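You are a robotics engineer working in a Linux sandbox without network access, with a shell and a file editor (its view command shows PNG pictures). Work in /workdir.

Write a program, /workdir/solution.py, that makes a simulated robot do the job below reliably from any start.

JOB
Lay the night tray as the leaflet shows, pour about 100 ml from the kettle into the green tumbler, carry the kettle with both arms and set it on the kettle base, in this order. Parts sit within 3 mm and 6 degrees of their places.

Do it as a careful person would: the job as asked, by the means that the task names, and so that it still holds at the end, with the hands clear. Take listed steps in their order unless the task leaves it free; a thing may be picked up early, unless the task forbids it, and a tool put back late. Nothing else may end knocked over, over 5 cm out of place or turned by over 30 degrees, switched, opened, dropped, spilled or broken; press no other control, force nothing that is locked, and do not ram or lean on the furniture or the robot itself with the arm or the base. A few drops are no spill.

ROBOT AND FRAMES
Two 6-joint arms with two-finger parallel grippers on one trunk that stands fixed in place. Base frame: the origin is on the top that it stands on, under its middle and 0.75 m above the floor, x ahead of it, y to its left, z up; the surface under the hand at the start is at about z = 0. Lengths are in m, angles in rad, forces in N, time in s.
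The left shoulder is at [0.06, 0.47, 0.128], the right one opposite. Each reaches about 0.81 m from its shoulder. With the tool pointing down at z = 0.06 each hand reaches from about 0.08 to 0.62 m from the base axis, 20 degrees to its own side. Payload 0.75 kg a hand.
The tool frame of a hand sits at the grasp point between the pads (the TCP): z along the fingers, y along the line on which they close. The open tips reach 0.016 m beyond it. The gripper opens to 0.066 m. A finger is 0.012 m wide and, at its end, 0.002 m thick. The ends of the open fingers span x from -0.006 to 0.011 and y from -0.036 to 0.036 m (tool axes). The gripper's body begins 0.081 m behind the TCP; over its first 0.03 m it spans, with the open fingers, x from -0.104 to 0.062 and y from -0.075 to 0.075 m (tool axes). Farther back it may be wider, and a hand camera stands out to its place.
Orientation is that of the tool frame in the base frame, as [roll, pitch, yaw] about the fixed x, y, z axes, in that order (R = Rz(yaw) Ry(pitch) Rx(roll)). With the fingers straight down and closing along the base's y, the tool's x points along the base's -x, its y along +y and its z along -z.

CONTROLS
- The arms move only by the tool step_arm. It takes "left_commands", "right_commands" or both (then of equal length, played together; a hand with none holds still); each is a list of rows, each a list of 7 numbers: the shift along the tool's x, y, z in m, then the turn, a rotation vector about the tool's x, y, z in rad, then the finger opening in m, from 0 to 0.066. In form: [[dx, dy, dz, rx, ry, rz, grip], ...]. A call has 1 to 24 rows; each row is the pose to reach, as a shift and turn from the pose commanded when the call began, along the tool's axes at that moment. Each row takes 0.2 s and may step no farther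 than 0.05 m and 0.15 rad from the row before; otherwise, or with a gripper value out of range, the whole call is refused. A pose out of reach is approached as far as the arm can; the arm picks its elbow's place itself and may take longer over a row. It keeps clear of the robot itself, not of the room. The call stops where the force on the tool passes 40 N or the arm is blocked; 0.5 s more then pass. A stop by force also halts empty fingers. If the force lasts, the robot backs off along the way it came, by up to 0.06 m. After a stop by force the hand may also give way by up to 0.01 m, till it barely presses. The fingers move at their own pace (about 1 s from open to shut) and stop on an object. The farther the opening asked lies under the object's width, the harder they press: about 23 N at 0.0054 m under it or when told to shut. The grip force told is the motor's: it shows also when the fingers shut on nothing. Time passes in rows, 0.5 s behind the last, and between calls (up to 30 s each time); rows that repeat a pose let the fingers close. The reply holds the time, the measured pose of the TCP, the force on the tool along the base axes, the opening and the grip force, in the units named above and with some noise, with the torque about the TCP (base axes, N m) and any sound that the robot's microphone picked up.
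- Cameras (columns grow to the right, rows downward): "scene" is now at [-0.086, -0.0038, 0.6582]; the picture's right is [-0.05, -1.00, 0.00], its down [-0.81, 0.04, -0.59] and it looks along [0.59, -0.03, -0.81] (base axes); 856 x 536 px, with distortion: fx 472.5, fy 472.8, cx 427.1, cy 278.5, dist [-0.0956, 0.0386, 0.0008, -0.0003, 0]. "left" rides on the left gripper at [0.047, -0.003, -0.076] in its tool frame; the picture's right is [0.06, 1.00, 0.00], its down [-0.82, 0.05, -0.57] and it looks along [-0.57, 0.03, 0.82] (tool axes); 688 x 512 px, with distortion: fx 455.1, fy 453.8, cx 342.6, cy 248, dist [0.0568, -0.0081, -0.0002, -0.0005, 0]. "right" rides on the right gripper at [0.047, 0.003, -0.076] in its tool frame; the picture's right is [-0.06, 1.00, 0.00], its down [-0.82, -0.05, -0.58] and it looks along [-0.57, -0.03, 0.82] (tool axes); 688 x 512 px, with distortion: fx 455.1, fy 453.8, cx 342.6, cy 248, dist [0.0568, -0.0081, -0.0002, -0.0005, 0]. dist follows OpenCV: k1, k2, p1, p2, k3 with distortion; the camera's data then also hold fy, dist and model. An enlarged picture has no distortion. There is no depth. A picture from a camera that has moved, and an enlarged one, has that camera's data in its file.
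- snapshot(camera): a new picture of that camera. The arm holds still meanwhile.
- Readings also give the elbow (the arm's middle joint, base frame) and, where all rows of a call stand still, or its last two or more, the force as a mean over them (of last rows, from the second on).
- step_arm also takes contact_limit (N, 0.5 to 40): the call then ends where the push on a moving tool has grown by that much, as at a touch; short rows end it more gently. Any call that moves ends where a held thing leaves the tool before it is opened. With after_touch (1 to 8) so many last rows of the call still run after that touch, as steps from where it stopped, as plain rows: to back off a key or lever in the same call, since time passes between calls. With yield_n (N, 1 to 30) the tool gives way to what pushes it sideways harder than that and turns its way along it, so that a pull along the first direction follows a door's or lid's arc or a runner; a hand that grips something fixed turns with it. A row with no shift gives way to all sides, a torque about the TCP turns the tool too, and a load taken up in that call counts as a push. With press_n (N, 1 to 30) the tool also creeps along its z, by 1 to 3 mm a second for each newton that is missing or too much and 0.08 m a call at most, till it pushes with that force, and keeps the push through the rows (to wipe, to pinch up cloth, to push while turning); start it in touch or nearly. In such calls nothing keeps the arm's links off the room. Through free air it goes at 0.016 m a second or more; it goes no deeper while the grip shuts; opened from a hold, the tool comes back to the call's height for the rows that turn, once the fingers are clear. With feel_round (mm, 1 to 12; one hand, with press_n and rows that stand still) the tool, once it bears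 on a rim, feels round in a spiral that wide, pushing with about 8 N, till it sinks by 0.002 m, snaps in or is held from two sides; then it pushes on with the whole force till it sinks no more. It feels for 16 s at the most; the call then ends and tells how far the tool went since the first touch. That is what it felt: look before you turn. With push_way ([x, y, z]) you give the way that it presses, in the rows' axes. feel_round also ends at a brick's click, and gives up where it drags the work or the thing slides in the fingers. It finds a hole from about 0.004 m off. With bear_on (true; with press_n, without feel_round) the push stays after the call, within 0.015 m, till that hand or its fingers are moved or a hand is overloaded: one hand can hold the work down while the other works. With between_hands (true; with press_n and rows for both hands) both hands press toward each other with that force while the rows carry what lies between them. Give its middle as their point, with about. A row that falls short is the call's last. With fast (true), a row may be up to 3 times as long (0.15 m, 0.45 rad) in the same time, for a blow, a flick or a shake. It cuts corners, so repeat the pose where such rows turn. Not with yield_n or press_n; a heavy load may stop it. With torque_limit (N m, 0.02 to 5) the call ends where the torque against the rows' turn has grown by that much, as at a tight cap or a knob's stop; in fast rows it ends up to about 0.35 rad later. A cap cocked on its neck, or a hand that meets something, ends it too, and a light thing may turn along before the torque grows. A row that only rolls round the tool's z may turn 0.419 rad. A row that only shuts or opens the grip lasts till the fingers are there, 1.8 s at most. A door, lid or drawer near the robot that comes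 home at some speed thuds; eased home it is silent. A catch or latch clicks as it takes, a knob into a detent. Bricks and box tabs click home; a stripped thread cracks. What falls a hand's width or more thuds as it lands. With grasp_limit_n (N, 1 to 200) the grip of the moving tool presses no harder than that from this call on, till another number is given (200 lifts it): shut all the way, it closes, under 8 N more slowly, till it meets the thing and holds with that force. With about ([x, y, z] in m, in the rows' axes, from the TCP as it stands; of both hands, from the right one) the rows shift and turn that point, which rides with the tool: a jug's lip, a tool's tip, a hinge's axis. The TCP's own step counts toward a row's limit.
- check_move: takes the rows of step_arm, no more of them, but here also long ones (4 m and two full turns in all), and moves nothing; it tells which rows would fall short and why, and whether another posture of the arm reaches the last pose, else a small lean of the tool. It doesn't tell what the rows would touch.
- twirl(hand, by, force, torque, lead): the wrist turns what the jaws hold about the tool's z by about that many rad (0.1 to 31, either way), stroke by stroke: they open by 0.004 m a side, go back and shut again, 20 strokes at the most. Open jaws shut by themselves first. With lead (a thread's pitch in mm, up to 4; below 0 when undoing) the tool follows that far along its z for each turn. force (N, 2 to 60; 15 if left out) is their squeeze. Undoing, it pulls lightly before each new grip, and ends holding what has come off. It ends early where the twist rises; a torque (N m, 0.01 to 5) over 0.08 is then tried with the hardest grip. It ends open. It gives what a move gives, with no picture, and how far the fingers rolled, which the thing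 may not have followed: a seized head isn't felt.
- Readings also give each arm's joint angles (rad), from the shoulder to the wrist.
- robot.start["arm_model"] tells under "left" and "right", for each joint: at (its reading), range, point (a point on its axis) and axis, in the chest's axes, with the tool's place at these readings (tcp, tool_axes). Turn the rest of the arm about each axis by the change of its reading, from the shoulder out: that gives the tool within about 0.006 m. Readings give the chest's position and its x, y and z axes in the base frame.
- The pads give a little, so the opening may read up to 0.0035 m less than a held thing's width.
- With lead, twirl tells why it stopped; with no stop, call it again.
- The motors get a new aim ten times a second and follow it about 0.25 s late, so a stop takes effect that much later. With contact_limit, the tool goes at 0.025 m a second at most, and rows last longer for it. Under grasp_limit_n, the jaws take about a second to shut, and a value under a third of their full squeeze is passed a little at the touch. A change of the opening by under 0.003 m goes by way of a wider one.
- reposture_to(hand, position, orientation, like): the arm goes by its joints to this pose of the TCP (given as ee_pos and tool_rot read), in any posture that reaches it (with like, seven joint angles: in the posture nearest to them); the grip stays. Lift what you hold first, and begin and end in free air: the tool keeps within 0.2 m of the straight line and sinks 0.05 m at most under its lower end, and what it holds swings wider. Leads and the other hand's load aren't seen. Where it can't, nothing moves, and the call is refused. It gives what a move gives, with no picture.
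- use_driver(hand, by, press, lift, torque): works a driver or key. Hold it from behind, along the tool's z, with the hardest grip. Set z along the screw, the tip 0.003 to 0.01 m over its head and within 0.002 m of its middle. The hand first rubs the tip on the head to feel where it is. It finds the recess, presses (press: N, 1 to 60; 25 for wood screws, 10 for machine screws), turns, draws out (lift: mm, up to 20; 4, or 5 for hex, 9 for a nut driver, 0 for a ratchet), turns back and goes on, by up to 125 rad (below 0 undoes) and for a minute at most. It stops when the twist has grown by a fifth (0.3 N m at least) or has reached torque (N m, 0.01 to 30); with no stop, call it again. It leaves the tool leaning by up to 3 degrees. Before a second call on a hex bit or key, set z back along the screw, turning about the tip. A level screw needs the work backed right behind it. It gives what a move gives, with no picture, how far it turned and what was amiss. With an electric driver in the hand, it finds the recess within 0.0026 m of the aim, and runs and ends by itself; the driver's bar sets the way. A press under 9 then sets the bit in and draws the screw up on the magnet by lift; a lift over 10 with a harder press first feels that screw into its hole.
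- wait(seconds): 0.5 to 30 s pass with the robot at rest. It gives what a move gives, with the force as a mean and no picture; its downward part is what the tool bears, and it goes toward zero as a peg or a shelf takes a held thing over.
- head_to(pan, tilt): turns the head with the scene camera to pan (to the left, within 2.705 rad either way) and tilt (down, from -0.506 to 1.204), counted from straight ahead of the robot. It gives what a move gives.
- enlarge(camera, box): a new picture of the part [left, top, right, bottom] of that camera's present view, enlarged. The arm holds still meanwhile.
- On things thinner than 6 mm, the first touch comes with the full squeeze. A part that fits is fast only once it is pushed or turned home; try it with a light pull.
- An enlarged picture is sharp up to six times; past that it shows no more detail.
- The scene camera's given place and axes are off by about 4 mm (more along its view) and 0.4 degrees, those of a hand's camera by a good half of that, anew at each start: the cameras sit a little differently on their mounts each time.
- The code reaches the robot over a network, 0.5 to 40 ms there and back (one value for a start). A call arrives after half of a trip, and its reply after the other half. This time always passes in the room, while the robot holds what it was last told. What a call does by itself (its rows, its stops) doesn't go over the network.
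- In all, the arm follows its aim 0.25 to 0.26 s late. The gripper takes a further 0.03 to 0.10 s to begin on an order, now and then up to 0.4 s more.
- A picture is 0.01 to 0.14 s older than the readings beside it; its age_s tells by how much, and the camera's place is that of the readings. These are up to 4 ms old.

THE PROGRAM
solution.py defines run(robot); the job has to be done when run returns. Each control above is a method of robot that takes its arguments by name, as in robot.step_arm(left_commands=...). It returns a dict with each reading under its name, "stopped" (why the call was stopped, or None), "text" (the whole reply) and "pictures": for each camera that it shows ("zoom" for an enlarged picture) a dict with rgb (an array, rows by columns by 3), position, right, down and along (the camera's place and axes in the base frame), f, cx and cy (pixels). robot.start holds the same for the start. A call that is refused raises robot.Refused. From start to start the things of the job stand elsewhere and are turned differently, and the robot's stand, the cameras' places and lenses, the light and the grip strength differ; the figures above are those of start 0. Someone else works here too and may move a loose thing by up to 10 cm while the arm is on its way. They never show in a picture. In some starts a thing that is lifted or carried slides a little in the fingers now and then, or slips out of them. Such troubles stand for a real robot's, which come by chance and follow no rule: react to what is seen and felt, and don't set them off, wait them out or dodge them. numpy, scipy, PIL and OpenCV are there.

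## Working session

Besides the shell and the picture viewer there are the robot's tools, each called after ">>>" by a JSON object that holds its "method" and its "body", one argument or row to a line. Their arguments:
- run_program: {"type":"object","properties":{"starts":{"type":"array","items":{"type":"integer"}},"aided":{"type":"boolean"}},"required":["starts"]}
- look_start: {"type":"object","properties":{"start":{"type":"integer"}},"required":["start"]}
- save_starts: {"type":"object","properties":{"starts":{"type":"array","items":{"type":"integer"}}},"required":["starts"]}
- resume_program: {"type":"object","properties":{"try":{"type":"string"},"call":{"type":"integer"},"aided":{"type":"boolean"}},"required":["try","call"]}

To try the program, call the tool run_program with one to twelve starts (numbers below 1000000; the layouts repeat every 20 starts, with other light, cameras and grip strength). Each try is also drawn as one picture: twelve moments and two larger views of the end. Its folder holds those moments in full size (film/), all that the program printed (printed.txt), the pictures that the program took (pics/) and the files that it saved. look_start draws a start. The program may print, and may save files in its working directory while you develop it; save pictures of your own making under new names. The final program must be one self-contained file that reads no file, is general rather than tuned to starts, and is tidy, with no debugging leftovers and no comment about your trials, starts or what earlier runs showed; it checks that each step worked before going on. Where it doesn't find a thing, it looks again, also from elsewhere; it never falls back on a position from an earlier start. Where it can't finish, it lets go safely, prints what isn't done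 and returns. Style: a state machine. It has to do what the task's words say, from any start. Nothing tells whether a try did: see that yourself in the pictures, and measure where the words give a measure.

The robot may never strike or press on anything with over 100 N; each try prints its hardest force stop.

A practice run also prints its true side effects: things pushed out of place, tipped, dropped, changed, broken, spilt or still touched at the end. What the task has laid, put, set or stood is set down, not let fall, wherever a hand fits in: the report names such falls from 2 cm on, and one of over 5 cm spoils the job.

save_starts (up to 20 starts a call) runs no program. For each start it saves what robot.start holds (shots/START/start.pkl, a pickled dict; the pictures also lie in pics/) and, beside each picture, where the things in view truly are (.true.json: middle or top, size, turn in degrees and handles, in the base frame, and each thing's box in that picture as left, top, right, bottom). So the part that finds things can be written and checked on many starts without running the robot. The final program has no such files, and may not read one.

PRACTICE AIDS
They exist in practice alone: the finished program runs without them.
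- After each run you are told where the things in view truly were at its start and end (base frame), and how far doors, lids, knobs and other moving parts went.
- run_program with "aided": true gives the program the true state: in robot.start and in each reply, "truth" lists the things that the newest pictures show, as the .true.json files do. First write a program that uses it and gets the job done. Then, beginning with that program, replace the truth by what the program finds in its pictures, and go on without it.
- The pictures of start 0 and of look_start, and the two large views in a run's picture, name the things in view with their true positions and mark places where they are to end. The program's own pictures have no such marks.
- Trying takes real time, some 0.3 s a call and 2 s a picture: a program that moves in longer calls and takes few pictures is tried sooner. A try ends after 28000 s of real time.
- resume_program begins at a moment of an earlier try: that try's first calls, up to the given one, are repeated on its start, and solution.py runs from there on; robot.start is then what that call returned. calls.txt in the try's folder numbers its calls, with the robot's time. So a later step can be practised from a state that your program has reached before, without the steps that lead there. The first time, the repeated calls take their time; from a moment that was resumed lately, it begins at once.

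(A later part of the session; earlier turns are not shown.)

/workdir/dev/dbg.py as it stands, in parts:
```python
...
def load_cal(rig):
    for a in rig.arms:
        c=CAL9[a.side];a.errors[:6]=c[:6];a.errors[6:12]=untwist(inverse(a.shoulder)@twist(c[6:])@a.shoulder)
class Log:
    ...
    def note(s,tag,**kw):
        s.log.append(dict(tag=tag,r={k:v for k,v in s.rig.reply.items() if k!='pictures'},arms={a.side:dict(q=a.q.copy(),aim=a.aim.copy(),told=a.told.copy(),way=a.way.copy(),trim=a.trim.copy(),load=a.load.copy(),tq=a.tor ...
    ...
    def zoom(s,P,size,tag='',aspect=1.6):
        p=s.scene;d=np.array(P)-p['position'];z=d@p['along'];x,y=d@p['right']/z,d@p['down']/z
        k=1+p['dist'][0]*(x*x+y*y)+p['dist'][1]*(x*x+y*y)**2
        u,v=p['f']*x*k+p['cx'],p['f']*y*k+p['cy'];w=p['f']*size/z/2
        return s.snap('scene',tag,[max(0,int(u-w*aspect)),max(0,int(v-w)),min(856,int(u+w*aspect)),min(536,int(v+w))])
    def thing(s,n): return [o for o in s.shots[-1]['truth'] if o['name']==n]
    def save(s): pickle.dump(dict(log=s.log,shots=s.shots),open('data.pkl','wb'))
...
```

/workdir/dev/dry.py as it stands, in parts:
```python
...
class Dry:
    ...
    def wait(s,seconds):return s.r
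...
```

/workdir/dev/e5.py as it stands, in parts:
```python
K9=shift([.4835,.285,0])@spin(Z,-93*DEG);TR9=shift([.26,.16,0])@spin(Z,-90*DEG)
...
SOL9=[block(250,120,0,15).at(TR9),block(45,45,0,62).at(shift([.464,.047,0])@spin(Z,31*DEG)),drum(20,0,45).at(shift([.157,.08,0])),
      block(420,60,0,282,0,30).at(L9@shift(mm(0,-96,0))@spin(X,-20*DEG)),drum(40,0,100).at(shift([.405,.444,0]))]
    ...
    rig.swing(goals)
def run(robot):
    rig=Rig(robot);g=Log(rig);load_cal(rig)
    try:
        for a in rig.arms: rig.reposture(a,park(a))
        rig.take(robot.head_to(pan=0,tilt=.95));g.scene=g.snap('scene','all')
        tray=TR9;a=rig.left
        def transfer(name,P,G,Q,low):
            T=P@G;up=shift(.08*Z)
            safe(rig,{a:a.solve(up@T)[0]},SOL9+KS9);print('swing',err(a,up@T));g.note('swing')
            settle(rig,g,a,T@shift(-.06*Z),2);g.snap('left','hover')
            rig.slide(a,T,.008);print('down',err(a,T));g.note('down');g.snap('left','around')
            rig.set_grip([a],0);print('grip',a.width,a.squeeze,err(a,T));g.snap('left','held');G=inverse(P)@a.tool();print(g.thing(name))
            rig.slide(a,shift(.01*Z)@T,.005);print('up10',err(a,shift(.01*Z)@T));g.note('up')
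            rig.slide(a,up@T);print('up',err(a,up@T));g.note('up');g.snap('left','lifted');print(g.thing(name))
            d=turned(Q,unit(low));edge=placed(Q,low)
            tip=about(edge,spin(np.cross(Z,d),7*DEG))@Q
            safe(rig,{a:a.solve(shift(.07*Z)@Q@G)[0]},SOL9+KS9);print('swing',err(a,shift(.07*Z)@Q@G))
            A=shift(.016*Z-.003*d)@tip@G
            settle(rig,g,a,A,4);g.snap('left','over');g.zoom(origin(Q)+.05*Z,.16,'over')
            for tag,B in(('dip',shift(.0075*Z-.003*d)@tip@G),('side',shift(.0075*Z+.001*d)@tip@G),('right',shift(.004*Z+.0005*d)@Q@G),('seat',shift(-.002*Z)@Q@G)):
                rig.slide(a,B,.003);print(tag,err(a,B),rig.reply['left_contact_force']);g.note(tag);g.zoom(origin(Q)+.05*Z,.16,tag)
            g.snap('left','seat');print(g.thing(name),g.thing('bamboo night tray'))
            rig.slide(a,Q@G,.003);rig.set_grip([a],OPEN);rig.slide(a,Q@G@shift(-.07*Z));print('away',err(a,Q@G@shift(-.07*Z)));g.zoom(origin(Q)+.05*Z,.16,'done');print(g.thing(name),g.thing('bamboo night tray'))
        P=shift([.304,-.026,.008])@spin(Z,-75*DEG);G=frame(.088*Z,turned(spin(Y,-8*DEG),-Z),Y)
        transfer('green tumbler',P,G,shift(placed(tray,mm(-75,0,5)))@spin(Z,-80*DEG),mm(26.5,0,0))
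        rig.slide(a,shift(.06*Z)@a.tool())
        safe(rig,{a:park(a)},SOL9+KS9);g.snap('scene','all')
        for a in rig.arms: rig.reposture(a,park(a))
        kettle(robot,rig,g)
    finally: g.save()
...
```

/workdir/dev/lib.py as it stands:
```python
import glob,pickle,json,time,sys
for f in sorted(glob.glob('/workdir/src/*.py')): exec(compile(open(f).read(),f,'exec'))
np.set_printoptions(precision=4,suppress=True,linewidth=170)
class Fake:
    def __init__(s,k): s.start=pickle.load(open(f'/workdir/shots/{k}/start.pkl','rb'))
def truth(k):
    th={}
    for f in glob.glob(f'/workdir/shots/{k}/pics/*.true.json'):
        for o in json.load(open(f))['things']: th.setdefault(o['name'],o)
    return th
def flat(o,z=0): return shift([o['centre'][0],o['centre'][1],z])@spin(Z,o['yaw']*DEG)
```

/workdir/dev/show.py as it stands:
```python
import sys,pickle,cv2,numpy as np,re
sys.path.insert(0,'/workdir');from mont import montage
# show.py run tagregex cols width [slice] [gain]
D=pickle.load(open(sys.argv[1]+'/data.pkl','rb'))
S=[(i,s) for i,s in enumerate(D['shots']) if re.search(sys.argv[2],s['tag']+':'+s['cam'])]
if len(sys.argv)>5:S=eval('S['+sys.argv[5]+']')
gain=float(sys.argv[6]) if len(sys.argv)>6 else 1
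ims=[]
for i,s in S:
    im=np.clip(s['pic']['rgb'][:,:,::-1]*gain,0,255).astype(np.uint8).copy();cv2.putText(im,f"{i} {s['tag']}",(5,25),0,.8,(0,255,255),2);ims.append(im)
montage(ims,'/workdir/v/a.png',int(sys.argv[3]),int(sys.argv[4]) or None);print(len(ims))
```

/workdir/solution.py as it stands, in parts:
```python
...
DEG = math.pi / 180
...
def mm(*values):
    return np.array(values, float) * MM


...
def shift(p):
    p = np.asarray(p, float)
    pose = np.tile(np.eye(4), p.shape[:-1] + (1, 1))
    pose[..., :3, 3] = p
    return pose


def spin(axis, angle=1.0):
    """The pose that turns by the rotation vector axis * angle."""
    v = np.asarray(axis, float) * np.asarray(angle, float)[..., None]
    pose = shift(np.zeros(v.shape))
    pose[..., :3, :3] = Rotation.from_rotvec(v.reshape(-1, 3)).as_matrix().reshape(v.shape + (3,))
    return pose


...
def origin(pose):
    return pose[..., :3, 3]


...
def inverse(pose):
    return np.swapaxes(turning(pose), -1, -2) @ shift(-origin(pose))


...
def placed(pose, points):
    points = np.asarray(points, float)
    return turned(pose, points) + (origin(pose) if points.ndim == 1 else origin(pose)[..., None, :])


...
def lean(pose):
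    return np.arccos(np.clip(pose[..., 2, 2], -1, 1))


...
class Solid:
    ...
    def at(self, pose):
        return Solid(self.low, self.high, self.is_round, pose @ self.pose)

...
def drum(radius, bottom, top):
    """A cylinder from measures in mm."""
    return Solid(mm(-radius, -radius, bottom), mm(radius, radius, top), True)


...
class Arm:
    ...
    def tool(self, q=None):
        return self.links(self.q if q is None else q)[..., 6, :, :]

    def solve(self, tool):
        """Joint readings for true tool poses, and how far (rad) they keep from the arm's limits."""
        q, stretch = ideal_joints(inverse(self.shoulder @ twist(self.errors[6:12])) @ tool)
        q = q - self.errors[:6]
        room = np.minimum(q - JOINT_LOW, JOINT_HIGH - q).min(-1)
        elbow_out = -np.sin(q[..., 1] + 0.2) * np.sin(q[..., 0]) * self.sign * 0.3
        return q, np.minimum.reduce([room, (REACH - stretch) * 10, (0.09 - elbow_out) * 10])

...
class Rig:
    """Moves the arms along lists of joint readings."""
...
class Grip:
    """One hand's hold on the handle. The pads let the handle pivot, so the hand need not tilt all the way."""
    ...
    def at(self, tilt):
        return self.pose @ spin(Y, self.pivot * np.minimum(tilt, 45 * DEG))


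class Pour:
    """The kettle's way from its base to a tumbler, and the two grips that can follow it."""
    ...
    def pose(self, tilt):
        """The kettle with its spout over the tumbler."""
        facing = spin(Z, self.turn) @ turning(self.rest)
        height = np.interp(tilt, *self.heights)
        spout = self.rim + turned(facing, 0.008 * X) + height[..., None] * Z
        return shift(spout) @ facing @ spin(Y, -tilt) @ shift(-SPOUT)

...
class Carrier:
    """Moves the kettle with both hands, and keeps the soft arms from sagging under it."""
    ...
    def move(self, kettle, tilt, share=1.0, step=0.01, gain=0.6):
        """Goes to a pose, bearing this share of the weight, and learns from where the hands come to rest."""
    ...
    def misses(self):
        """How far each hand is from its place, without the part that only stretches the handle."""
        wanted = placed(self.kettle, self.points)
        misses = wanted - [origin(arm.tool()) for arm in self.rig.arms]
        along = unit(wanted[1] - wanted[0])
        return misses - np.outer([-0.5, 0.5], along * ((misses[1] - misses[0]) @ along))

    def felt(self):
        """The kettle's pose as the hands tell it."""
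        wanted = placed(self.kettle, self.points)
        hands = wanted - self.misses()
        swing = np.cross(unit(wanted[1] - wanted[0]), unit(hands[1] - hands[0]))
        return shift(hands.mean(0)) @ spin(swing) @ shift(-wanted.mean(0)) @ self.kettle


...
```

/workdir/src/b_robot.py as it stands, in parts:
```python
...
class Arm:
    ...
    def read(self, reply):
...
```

>>> {"method": "run_program", "body": {
  "starts": [9],
  "aided": true
}}

```text
start 9: the program crashed; ended at 120 s after 135 calls; force stops 0; side effects: kettle tipped; kettle is still touched; picture: runs/009_start9/film.png
truly, at the start (base frame, m): bamboo night tray middle [0.26, 0.16, 0.008], turned -90.0 degrees; green tumbler middle [0.304, -0.026, 0.063], turned -169.0 degrees; camomile tin middle [0.464, 0.047, 0.031], turned 31.0 degrees; mini honey jar middle [0.157, 0.08, 0.023], turned 143.0 degrees; card holder middle [0.225, -0.22, 0.023], turned -90.0 degrees; good night card middle [0.305, -0.22, 0.038], turned -90.0 degrees; kettle middle [0.482, 0.258, 0.108], turned -93.0 degrees; kettle base middle [0.483, 0.285, 0.012], turned -93.0 degrees; kettle switch middle [0.478, 0.184, 0.197], turned to 0.0 degrees (shut 0.0, open 14.0); kettle lid middle [0.484, 0.286, 0.192], turned to -0.0 degrees (shut 0.0, open 80.0); mug middle [0.26, -0.445, 0.043], turned -125.0 degrees; lid middle [0.535, -0.62, 0.21], turned -80.0 degrees; mug middle [0.3, -0.585, 0.043], turned -140.0 degrees; sugar pot middle [0.425, -0.545, 0.021], turned -90.0 degrees; still water bottle middle [0.535, -0.62, 0.107], turned -80.0 degrees; teaspoon middle [0.2, -0.645, 0.007], turned 94.0 degrees
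truly, at the end (base frame, m): bamboo night tray middle [0.26, 0.16, 0.008], turned -90.0 degrees; green tumbler middle [0.256, 0.242, 0.063], turned -173.0 degrees; camomile tin middle [0.464, 0.047, 0.031], turned 31.0 degrees; mini honey jar middle [0.157, 0.08, 0.023], turned 143.0 degrees; card holder middle [0.225, -0.22, 0.023], turned -90.0 degrees; good night card middle [0.305, -0.22, 0.038], turned -90.0 degrees; kettle middle [0.309, 0.157, 0.176], turned -60.0 degrees; kettle base middle [0.483, 0.286, 0.012], turned -93.0 degrees; kettle switch middle [0.303, 0.169, 0.292], turned to 0.0 degrees (shut 0.0, open 14.0); kettle lid middle [0.27, 0.227, 0.215], turned to -0.0 degrees (shut 0.0, open 80.0); night board middle [0.265, -0.135, 0.011], turned -90.0 degrees; kettle cord middle [0.592, 0.156, 0.004]; glass middle [0.405, 0.444, 0.05], turned -70.0 degrees; night tray leaflet middle [0.512, -0.275, 0.133], turned -90.0 degrees; spray trigger middle [0.452, 0.596, 0.167], turned to -0.0 degrees (shut 0.0, open 20.0)
truly, parts that move: kettle switch turns from 0 (shut) to 14 (open) degrees: 0 at the start, 0 to 0 on the way, 0 at the end; kettle lid turns from 0 (shut) to 80 (open) degrees: -0 at the start, -0 to -0 on the way, -0 at the end; spray trigger turns from 0 (shut) to 20 (open) degrees: -0 at the start, -0 to -0 on the way, -0 at the end; hair dryer switch slides from 0 (shut) to 12 (open) mm: -0 at the start, -0 to -0 on the way, -0 at the end; middle desk drawer slides from 0 (shut) to 350 (open) mm: 0 at the start, 0 to 0 on the way, 0 at the end; left desk drawer slides from 0 (shut) to 350 (open) mm: 0 at the start, 0 to 0 on the way, 0 at the end; kettle socket switch turns from 0 (shut) to 14 (open) degrees: 14 at the start, 14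 to 14 on the way, 14 at the end
 2. -5.  9.] 
       [(63, -65.0)] 
tilt t106.7 tilt 64.0 felt 63.2 miss [ 0. -1. -0.  0. -1.  1.] off [ 2.  4. -0.  2. -6. 10.] 
       [(65, -64.0)] 
tilt t107.4 tilt 66.0 felt 65.4 miss [-0. -1. -0.  0. -0.  1.] off [ 2.  4. -1.  2. -6. 10.] 
       [(67, -65.0)] 
tilt t108.2 tilt 68.0 felt 67.3 miss [-1. -1. -1. -1. -0.  0.] off [ 1.  4. -1.  2. -6. 10.] 
       [(69, -65.0)] 
tilt t108.9 tilt 70.0 felt 69.5 miss [-0. -1. -0.  0. -1.  1.] off [ 1.  3. -1.  2. -6. 11.] 
       [(71, -65.0)] 
tilt t109.7 tilt 72.0 felt 71.5 miss [ 1. -0. -1.  1.  0.  0.] off [ 1.  3. -2.  3. -6. 11.] 
       [(73, -66.0)] 
[{'name': 'green tumbler', 'centre': [0.26, 0.234, 0.06], 'size': [0.059, 0.058, 0.11], 'yaw': -174.0, 'tilt': 0, 'foot_top_z': [0.005, 0.115]}] 
[{'name': 'green tumbler', 'centre': [0.26, 0.234, 0.06], 'size': [0.059, 0.058, 0.11], 'yaw': -174.0, 'tilt': 0, 'foot_top_z': [0.005, 0.115]}] 
[{'name': 'green tumbler', 'centre': [0.26, 0.234, 0.06], 'size': [0.059, 0.058, 0.11], 'yaw': -174.0, 'tilt': 0, 'foot_top_z': [0.005, 0.115]}] 
[{'name': 'green tumbler', 'centre': [0.26, 0.234, 0.06], 'size': [0.059, 0.058, 0.11], 'yaw': -174.0, 'tilt': 0, 'foot_top_z': [0.005, 0.115]}] 
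[{'name': 'green tumbler', 'centre': [0.26, 0.234, 0.06], 'size': [0.059, 0.058, 0.11], 'yaw': -174.0, 'tilt': 0, 'foot_top_z': [0.005, 0.115]}] 
[{'name': 'green tumbler', 'centre': [0.26, 0.234, 0.06], 'size': [0.059, 0.058, 0.11], 'yaw': -174.0, 'tilt': 0, 'foot_top_z': [0.005, 0.115]}] 
Traceback (most recent call last):
  File "solution.py", line 610, in run
    kettle(robot,rig,g)
    ~~~~~~^^^^^^^^^^^^^
  File "solution.py", line 638, in kettle
    for t in (th-10,30,20):step(p.pose(np.array(t*DEG)),t*DEG,'back')
                           ~~~~^^^^^^^^^^^^^^^^^^^^^^^^^^^^^^^^^^^^^^
  File "solution.py", line 623, in step
    c.move(T,t,share,**kw);F=c.felt();g.note(tag,want=T,felt=F)
    ~~~~~~^^^^^^^^^^^^^^^^
  File "solution.py", line 522, in move
    self.rig.play(dict(zip(self.rig.arms, zip(*postures))))
    ~~~~~~~~~~~~~^^^^^^^^^^^^^^^^^^^^^^^^^^^^^^^^^^^^^^^^^^
  File "solution.py", line 373, in play
    raise Trouble(self.reply["stopped"])
<run_path>.Trouble: stopped in row 5 (right hand): the arm was blocked; the commanded pose is now the measured one
```

```bash
cd /workdir; cut -c1-230 runs/009_start9/printed.txt | head -100 | sed "s/'size': \[[^]]*\], //g; s/'name': //g"| paste -sd'\n' | awk '/^ +\[\(/{printf " %s\n",$0;next}{printf "%s%s",(NR>1&&p?"\n":""),$0;p=1}/^tilt/{p=0}' | cut -c1-220; python dev/show.py runs/009_start9 '^t\d|^w' 6 330 "6:30" 1.6
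```

```text
gap left 0.074
swing [-0.43  0.48  0.31 -0.23  1.87  3.19]
settle 0 [-1.22 -1.28  0.34 -1.18 -1.12 -4.01]
settle 1 [-0.09 -0.66  2.01 -2.98  1.48  0.79]
down [ 1.26  2.    0.45 -3.85 -2.88 -0.37]
grip 0.0564 32.0 [ 0.33  1.58  0.17 -2.13 -5.42 -3.04]
[{'green tumbler', 'centre': [0.305, -0.026, 0.063], 'yaw': -169.0, 'tilt': 1, 'foot_top_z': [0.008, 0.119]}]
up10 [-0.58  2.94 -5.23  8.84  3.    2.29]
up [ 0.47  1.55 -4.81  7.41  0.83  3.18]
[{'green tumbler', 'centre': [0.305, -0.026, 0.139], 'yaw': -169.0, 'tilt': 1, 'foot_top_z': [0.083, 0.195]}]
gap left 0.1
swing [-0.01  0.99 -3.97  8.76  1.95  0.2 ]
settle 0 [-0.14  2.6  -2.34  3.01 -2.2   5.4 ]
settle 1 [ 0.72 -0.32  0.59  0.35 -3.84  0.65]
settle 2 [-1.26  0.34  0.13  0.29  3.14 -4.34]
settle 3 [ 0.42 -0.9  -0.17  2.49  1.59 -2.31]
dip [ 0.06 -0.37  0.12  2.27  1.86 -2.14] [0.3, -1.3, 0.3]
side [-1.27  2.24 -2.44  8.04  7.25 -0.15] [-3.1, 3.5, -3.3]
right [ 0.5  -0.43 -2.07  7.25  3.37  0.53] [4.0, -3.7, -0.6]
seat [ 0.65 -0.8   1.86 -3.31  0.28  4.14] [-2.7, -0.1, 12.5]
[{'green tumbler', 'centre': [0.26, 0.234, 0.06], 'yaw': -174.0, 'tilt': 1, 'foot_top_z': [0.005, 0.116]}] [{'bamboo night tray', 'centre': [0.26, 0.16, 0.008], 'size': [0.25, 0.12, 0.
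away [-1.63  0.7  -3.29 -1.78  4.45  1.41]
[{'green tumbler', 'centre': [0.26, 0.234, 0.06], 'yaw': -174.0, 'tilt': 0, 'foot_top_z': [0.005, 0.115]}] [{'bamboo night tray', 'centre': [0.26, 0.16, 0.008], 'size': [0.25, 0.12, 0.
gap left 0.119
29.999999999999996 [75. 70. 65. 60. 50. 45. 35. 30. 25. 25. 25. 25. 25. 25.]
gap left 0.067
gap left 0.021
settle 0 [-0.62  0.66  1.37 -3.19 -4.53 -0.47]
settle 0 [ 0.92  0.26 -1.35 -0.9   2.76  0.31]
gap right 0.056
gap right 0.023
settle 0 [-1.27  0.26  0.83  3.15  2.39  3.05]
settle 0 [ 2.68 -1.95  2.35  4.81 -4.43 -6.3 ]
[(0.0398, 32.1), (0.0337, 32.0)]
lift t76.1 tilt 0.0 felt 0.2 miss [ 1. -1. -3.  2. -1. -2.] off [ 1. -0. -1.  1. -0. -1.] 
lift t76.8 tilt 0.0 felt 0.4 miss [ 0.  0.  2.  1. -0.  2.] off [ 1. -0. -0.  1. -0. -0.] 
lift t77.7 tilt 0.0 felt 0.9 miss [-1.  1.  4.  0. -0.  5.] off [ 0.  0.  1.  1. -1.  2.] 
lift t78.4 tilt 0.0 felt 1.1 miss [-1.  0.  4.  0. -1.  5.] off [ 0.  0.  3.  1. -1.  4.] 
carry t79.3 tilt 0.0 felt 1.6 miss [ 0.  1.  2.  1. -1.  3.] off [ 0.  1.  4.  2. -2.  6.] 
carry t81.0 tilt 3.4 felt 0.7 miss [ 0.  2.  1.  1. -2.  4.] off [ 1.  2.  4.  2. -3.  8.] 
carry t82.8 tilt 6.7 felt 4.3 miss [-1.  2.  0. -1. -1.  3.] off [ 0.  3.  5.  2. -4. 10.] 
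carry t84.4 tilt 10.1 felt 7.9 miss [ 0.  1. -1. -0. -2.  2.] off [ 0.  4.  4.  2. -5. 11.] 
carry t85.9 tilt 13.4 felt 11.1 miss [-1.  2. -2. -1. -1.  1.] off [-0.  5.  3.  1. -5. 11.] 
carry t87.6 tilt 16.7 felt 14.9 miss [ 2.  2. -2.  1. -1.  1.] off [ 1.  6.  2.  2. -6. 12.] 
carry t89.3 tilt 20.0 felt 20.4 miss [ 2.  0. -1.  2.  1. -2.] off [ 2.  6.  1.  3. -6. 11.] 
[{'kettle', 'centre': [0.317, 0.117, 0.16], 'yaw': -62.0, 'tilt': 21, 'foot_top_z': [0.033, 0.286], 'handles': [[0.355, 0.045, 0.212]]}]
tilt t90.3 tilt 22.0 felt 22.6 miss [ 1.  1. -0.  0.  1. -1.] off [ 2.  7.  1.  3. -5. 10.]         [(23, -62.0)] [{'green tumbler', 'centre': [0.26, 0.234, 0.06], 'yaw': -174.0, 'tilt': 0, 'foot_top_z': [0.005, 0.115]}]
tilt t91.1 tilt 24.0 felt 24.4 miss [ 1.  1.  0.  0.  1. -0.] off [ 3.  7.  1.  3. -4. 10.]         [(25, -62.0)] 
tilt t91.9 tilt 26.0 felt 26.5 miss [-0.  0.  2. -0.  1.  1.] off [ 3.  8.  2.  3. -4. 11.]         [(27, -63.0)] 
tilt t92.7 tilt 28.0 felt 28.0 miss [-0. -0.  1. -0. -0.  1.] off [ 3.  7.  3.  3. -4. 11.]         [(29, -63.0)] 
tilt t93.4 tilt 30.0 felt 30.1 miss [-0. -0. -0.  0. -0. -0.] off [ 3.  7.  2.  3. -4. 11.]         [(31, -63.0)] 
tilt t94.3 tilt 32.0 felt 32.1 miss [-0. -0. -1. -0. -0. -1.] off [ 2.  7.  2.  3. -4. 10.]         [(33, -63.0)] 
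tilt t95.0 tilt 34.0 felt 34.8 miss [ 0.  0. -2. -0.  1. -3.] off [ 2.  7.  1.  3. -4.  8.]         [(36, -63.0)] 
tilt t95.8 tilt 36.0 felt 36.7 miss [ 0.  0. -0. -0.  1. -2.] off [ 2.  7.  0.  2. -3.  7.]         [(38, -63.0)] 
tilt t96.5 tilt 38.0 felt 38.8 miss [ 0. -0.  0.  0.  0. -1.] off [ 3.  7.  1.  3. -3.  7.]         [(40, -63.0)] 
tilt t97.2 tilt 40.0 felt 40.4 miss [-0. -0. -0.  0.  0. -1.] off [ 3.  7.  1.  3. -3.  6.]         [(42, -63.0)] 
tilt t98.0 tilt 42.0 felt 42.4 miss [ 0.  0.  0.  0.  0. -0.] off [ 3.  7.  1.  3. -3.  6.]         [(44, -63.0)] 
tilt t98.8 tilt 44.0 felt 44.1 miss [-0.  0.  0. -0. -0.  0.] off [ 3.  7.  1.  3. -3.  6.]         [(46, -64.0)] 
tilt t99.5 tilt 46.0 felt 45.9 miss [ 0. -0.  0.  0. -0.  0.] off [ 3.  7.  1.  3. -3.  6.]         [(48, -63.0)] 
tilt t100.2 tilt 48.0 felt 47.7 miss [-0. -1.  2.  0. -1.  2.] off [ 3.  7.  2.  3. -4.  8.]         [(49, -64.0)] 
tilt t101.1 tilt 50.0 felt 49.7 miss [-0. -1.  0. -0. -1.  1.] off [ 3.  6.  2.  3. -4.  8.]         [(51, -63.0)] 
tilt t101.9 tilt 52.0 felt 51.4 miss [-1. -1. -0. -1. -1.  1.] off [ 2.  6.  2.  2. -5.  9.]         [(53, -63.0)] 
tilt t102.7 tilt 54.0 felt 53.3 miss [-0. -1.  1. -0. -1.  2.] off [ 2.  5.  3.  2. -5. 10.]         [(55, -63.0)] 
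tilt t103.5 tilt 56.0 felt 55.1 miss [ 0.  0. -1. -0.  0.  1.] off [ 2.  5.  2.  2. -5. 10.]         [(57, -63.0)] 
tilt t104.2 tilt 58.0 felt 57.6 miss [-0. -0. -3. -0. -0. -2.] off [ 2.  5.  0.  2. -5.  9.]         [(59, -64.0)] 
tilt t105.1 tilt 60.0 felt 59.3 miss [ 0. -1. -1.  1. -1.  0.] off [ 2.  5. -0.  2. -5.  9.]         [(61, -64.0)] 
tilt t105.8 tilt 62.0 felt 61.7 miss [-0. -0. -0. -0. -0.  0.] off [ 2.  5. -0.  2. -5.  9.]         [(63, -65.0)] 
tilt t106.7 tilt 64.0 felt 63.2 miss [ 0. -1. -0.  0. -1.  1.] off [ 2.  4. -0.  2. -6. 10.]         [(65, -64.0)] 
tilt t107.4 tilt 66.0 felt 65.4 miss [-0. -1. -0.  0. -0.  1.] off [ 2.  4. -1.  2. -6. 10.]         [(67, -65.0)] 
tilt t108.2 tilt 68.0 felt 67.3 miss [-1. -1. -1. -1. -0.  0.] off [ 1.  4. -1.  2. -6. 10.]         [(69, -65.0)] 
tilt t108.9 tilt 70.0 felt 69.5 miss [-0. -1. -0.  0. -1.  1.] off [ 1.  3. -1.  2. -6. 11.]         [(71, -65.0)] 
tilt t109.7 tilt 72.0 felt 71.5 miss [ 1. -0. -1.  1.  0.  0.] off [ 1.  3. -2.  3. -6. 11.]         [(73, -66.0)] 
[{'green tumbler', 'centre': [0.26, 0.234, 0.06], 'yaw': -174.0, 'tilt': 0, 'foot_top_z': [0.005, 0.115]}] 
[{'green tumbler', 'centre': [0.26, 0.234, 0.06], 'yaw': -174.0, 'tilt': 0, 'foot_top_z': [0.005, 0.115]}] 
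24
```

View /workdir/v/a.png

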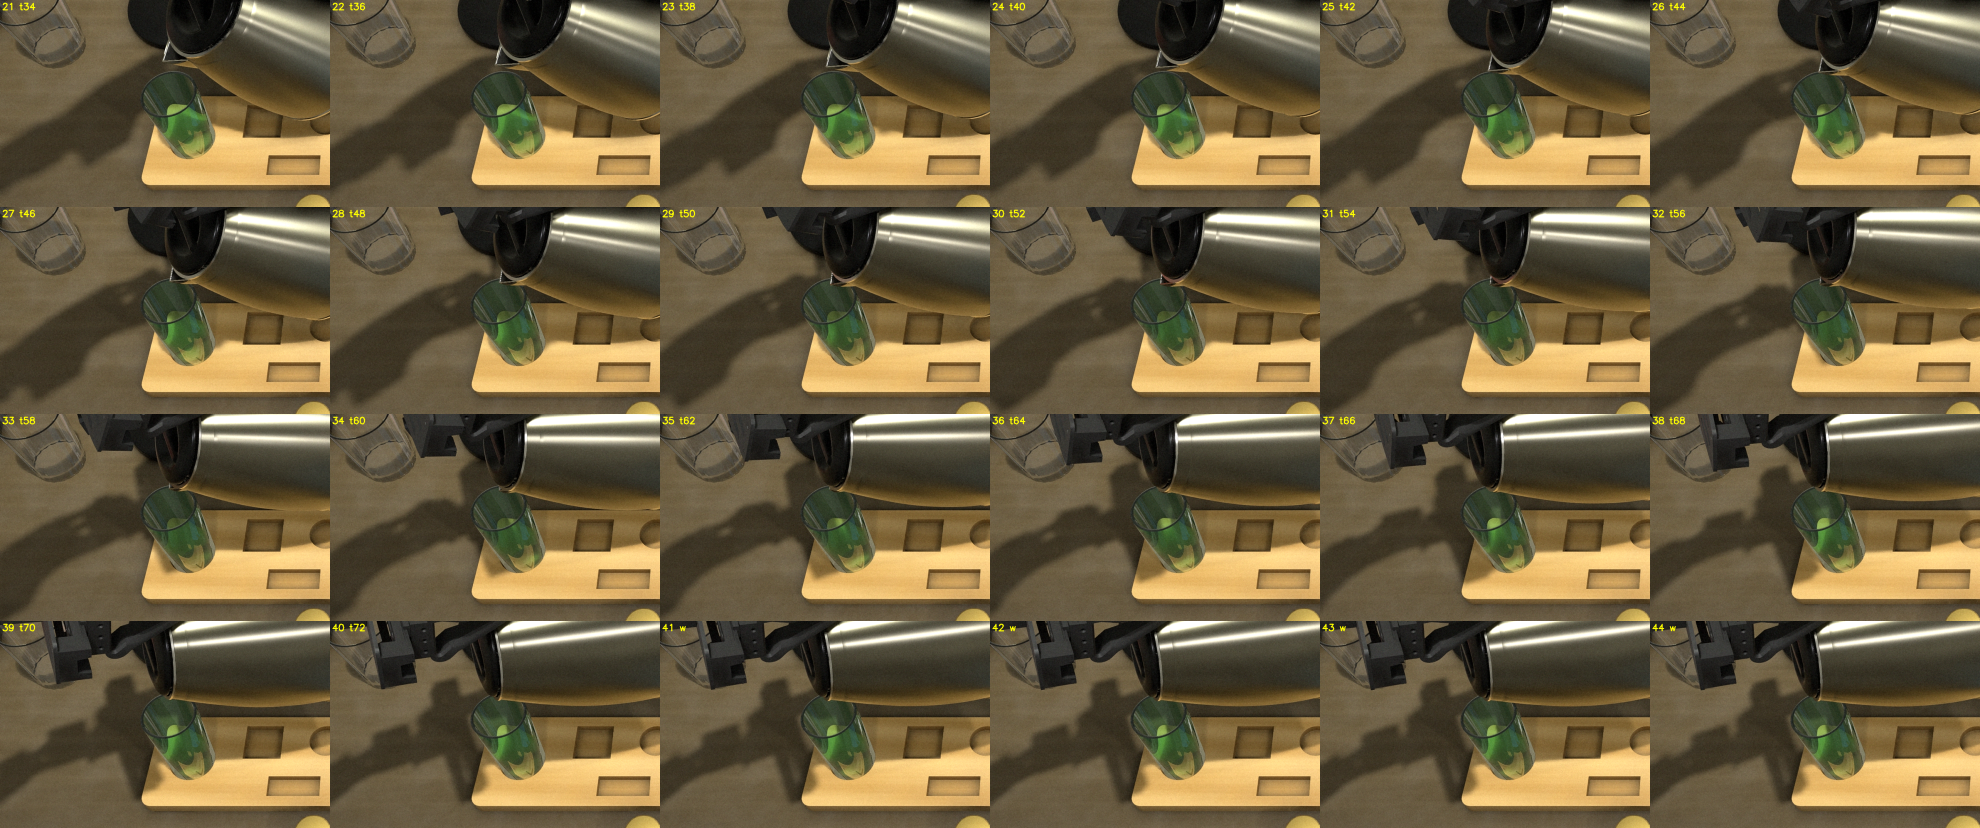

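```bash
cd /workdir; python - <<'E'
exec(open('/workdir/dev/lib.py').read())
D=pickle.load(open('runs/009_start9/data.pkl','rb'))
S=D['shots'];ims=[]
for i in(13,33,40,46):
    im=S[i]['pic']['rgb'];print(S[i]['tag'],im.shape)
    if i>14:h,w=im.shape[:2];im=im[int(h*.15):int(h*.85),int(w*.3):int(w*.8)]
    ims.append(cv2.resize(np.clip(im[:,:,::-1]*1.7,0,255).astype(np.uint8),(int(560*im.shape[1]/im.shape[0]),560),interpolation=cv2.INTER_CUBIC))
cv2.imwrite('v/a.png',np.hstack(ims[1:]))
for l in D['log'][-3:]:
    print(l['tag'],l['r']['text'][-330:])
    for h in('left','right'):print(h,l['arms'][h]['q'])
E
tail -4 runs/009_start9/calls.txt; tail -22 runs/009_start9/printed.txt | head -5 | cut -c1-200; ls runs/009_start9/film
```

```text
all (536, 856, 3)
t58 (537, 856, 3)
t72 (537, 856, 3)
w (537, 856, 3)
tilt , 0.761, 0.944, -1.286]
right_elbow: [0.1742, -0.304, 0.3587]
left joints allow a turn about the tool's z of: [1.745, -4.363]
right joints allow a turn about the tool's z of: [4.363, -1.745]
chest position: [-0.0, -0.0001, 0.1279]
chest axes: [[1.0, 0.0, -0.0001], [0.0, 1.0, 0.0], [0.0001, 0.0, 1.0]]
head pan, tilt: [0.0, 0.949]
left [-0.6427 -0.5438  2.3325 -1.1687  0.494   1.2656]
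right [ 0.9689  0.5197  0.9576  0.7634  0.9432 -1.2885]
tilt 3, 0.688, 0.979, -1.22]
right_elbow: [0.1739, -0.298, 0.3541]
left joints allow a turn about the tool's z of: [1.571, -4.363]
right joints allow a turn about the tool's z of: [4.189, -1.745]
chest position: [-0.0, -0.0001, 0.1279]
chest axes: [[1.0, 0.0, -0.0001], [0.0, 1.0, 0.0], [0.0001, 0.0, 1.0]]
head pan, tilt: [0.0, 0.949]
left [-0.6268 -0.5676  2.3665 -1.2742  0.4954  1.3722]
right [ 0.9868  0.5452  0.8805  0.6899  0.9809 -1.221 ]
tilt 99, 0.618, 1.026, -1.157]
right_elbow: [0.1741, -0.291, 0.348]
left joints allow a turn about the tool's z of: [1.571, -4.538]
right joints allow a turn about the tool's z of: [4.189, -1.92]
chest position: [-0.0, -0.0001, 0.1279]
chest axes: [[1.0, 0.0, -0.0001], [0.0, 1.0, 0.0], [0.0001, 0.0, 1.0]]
head pan, tilt: [0.0, 0.949]
left [-0.6173 -0.589   2.3965 -1.37    0.4948  1.4669]
right [ 1.0042  0.5724  0.7982  0.6178  1.0264 -1.1569]
132 117.3 s enlarge
133 118.9 s wait
134 118.9 s enlarge
135 120.4 s step_arm
[{'name': 'green tumbler', 'centre': [0.26, 0.234, 0.06], 'size': [0.059, 0.058, 0.11], 'yaw': -174.0, 'tilt': 0, 'foot_top_z': [0.005, 0.115]}] 
[{'name': 'green tumbler', 'centre': [0.26, 0.234, 0.06], 'size': [0.059, 0.058, 0.11], 'yaw': -174.0, 'tilt': 0, 'foot_top_z': [0.005, 0.115]}] 
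Traceback (most recent call last):
00_0s.png
01_10s.png
02_20s.png
03_31s.png
04_43s.png
05_49s.png
06_64s.png
07_75s.png
08_88s.png
09_98s.png
10_110s.png
11_120s.png
```

View /workdir/v/a.png

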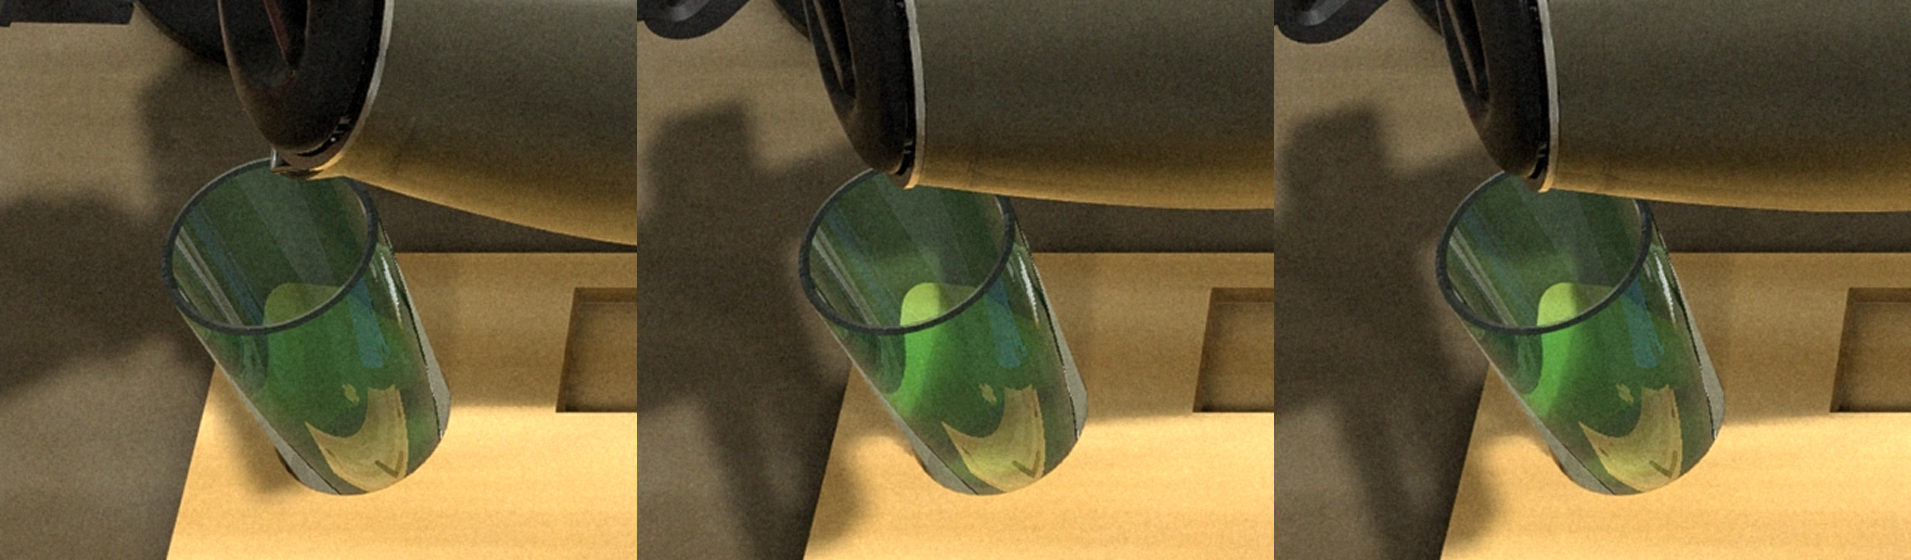

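```bash
cd /workdir; python - <<'E'
import cv2,numpy as np
a=cv2.imread('runs/009_start9/film/10_110s.png');b=cv2.imread('runs/009_start9/film/11_120s.png');print(a.shape)
h,w=a.shape[:2]
f=lambda x:cv2.resize(np.clip(x[:int(h*.8),int(w*.1):int(w*.7)]*1.6,0,255).astype(np.uint8),(900,750),interpolation=cv2.INTER_CUBIC)
cv2.imwrite('v/a.png',np.hstack([f(a),f(b)]))
E
ls runs/009_start9/ runs/009_start9/pics | head -12; head -3 runs/009_start9/calls.txt
```

```text
(400, 640, 3)
runs/009_start9/:
calls.txt
data.pkl
film
film.png
pics
printed.txt
solution.py

runs/009_start9/pics:
000_left.json
000_left.png
1 1.5 s reposture_to
2 2.5 s reposture_to
3 3.6 s head_to
```

View /workdir/v/a.png

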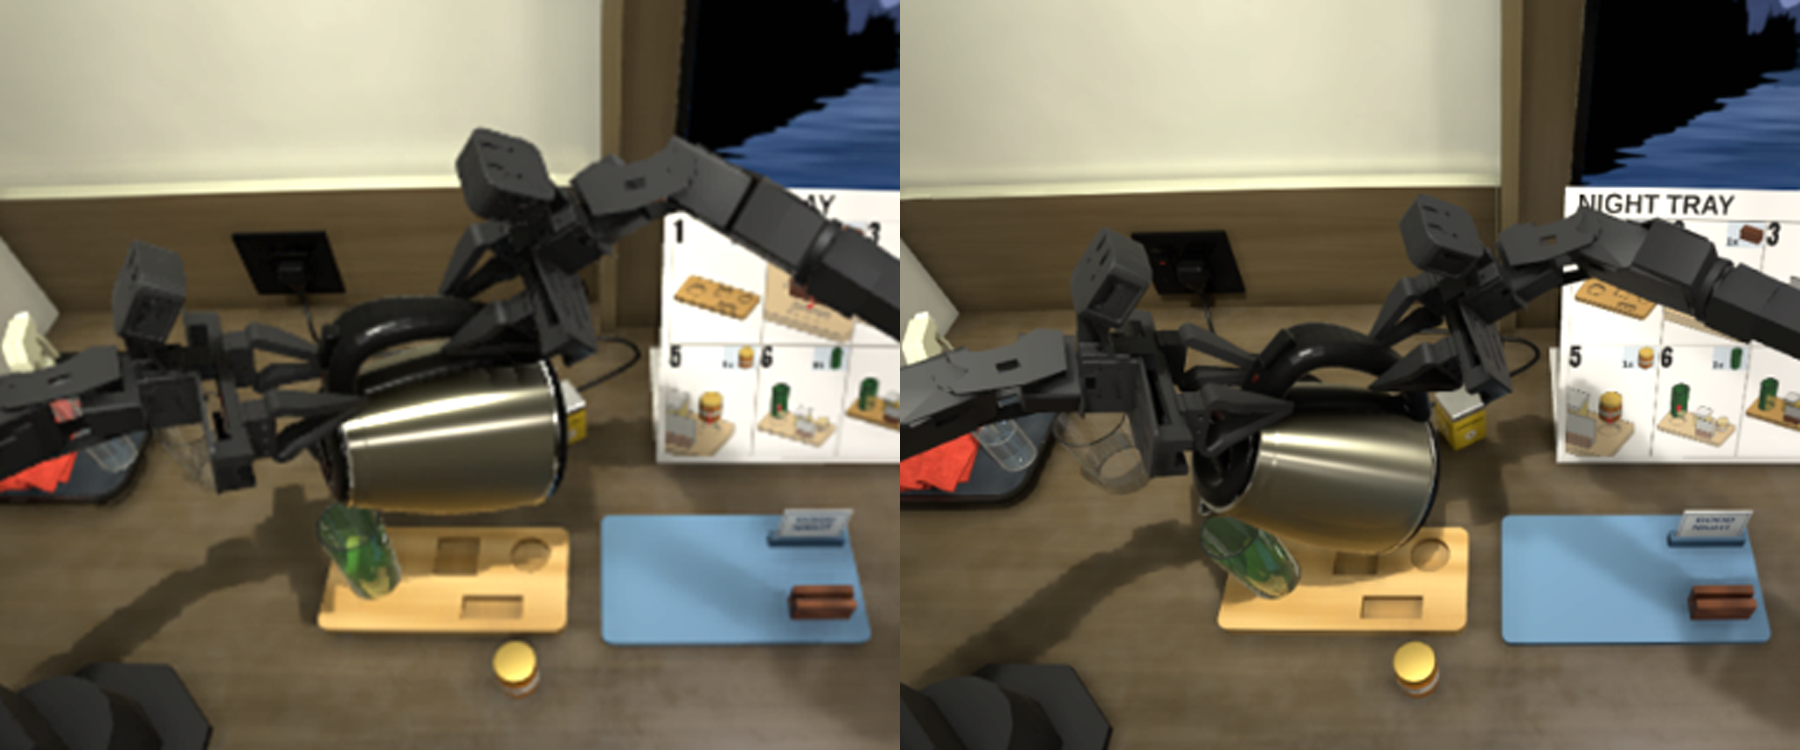

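```bash
cd /workdir; python - <<'E'
s=open('dev/e5.py').read()
head=s[:s.index('def run(robot)')]
open('dev/e6.py','w').write(head+'''
def run(robot):
    D=pickle.load(open('/workdir/runs/009_start9/data.pkl','rb'));L=D['log'][-1]
    robot.start=dict(L['r']);rig=Rig(robot);g=Log(rig);load_cal(rig);g.scene=D['shots'][0]['pic']
    rim=placed(TR9,mm(-75,0,115));sol=SOL9+[drum(29,-110,0).at(shift(rim))]
    p=Pour(rig,K9,rim,sol)
    for a in rig.arms:
        d=L['arms'][a.side];a.told,a.aim,a.way,a.trim,a.grip=d['told'],d['aim'],d['way'],d['trim'],0.
    c=Carrier(rig,p.grips);c.kettle,c.tilt=L['want'],72*DEG
    c.points=np.array([placed(inverse(L['felt']),origin(a.tool())) for a in rig.arms])
    for a,pt in zip(rig.arms,c.points):p.grips[a].pose[:3,3]=pt
    c.offsets=np.array([origin(a.tool(a.aim)) for a in rig.arms])-placed(c.kettle,c.points)
    Grip.at=lambda s,t:s.pose@spin(Y,s.pivot*(np.minimum(t,45*DEG)+1.5*np.maximum(t-72*DEG,0)))
    def step(T,t,tag,share=1.,**kw):
        c.move(T,t,share,**kw);F=c.felt();g.note(tag,want=T,felt=F)
        print(tag,'t%.1f'%rig.reply['clock'],'tilt %.1f felt %.1f'%(t/DEG,lean(F)/DEG),'miss',(c.misses()*1e3).round(0).ravel(),'off',(c.offsets*1e3).round(0).ravel(),[round(float(a.solve(a.tool(a.aim))[1]),2) for a in rig.arms],rig.reply['text'].split('head pan')[1][22:].replace('\\n',' '))
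    try:
        for th in np.arange(73,87,1.):
            step(p.pose(np.array(th*DEG)),th*DEG,'tilt');rig.wait(1);g.zoom(rim-[0,0,.04],.14,'t%d'%th,1)
            print('      ',[(k['tilt'],k['yaw']) for k in g.thing('kettle')],rig.reply['text'].split('head pan')[1][22:])
        for th in np.arange(85,60,-3.):step(p.pose(np.array(th*DEG)),th*DEG,'back',step=.004)
        g.zoom(rim-[0,0,.04],.14,'after',1)
    finally:g.save()
''')
E
cat src/*.py dev/dbg.py dev/e6.py > solution.py
cd /tmp; python - <<'E' | cut -c1-200 | grep -v '^   '
exec(open('/workdir/solution.py').read());exec(open('/workdir/dev/dry.py').read())
r=Dry(9);r.r.update(pickle.load(open('/workdir/runs/009_start9/data.pkl','rb'))['log'][-1]['r'])
for a in r.arms.values():a.read(r.r)
run(r)
E
```

```text
tilt t109.7 tilt 73.0 felt 73.4 miss [ 1. -0. -0.  2.  0. -1.] off [ 1.  4. -2.  4. -7. 10.] [0.24, 0.14] Traceback (most recent call last):
  File "<stdin>", line 4, in <module>
  File "<string>", line 600, in run
  File "<string>", line 562, in zoom
  File "<string>", line 555, in snap
  File "<string>", line 20, in enlarge
KeyError: 'pictures'
```

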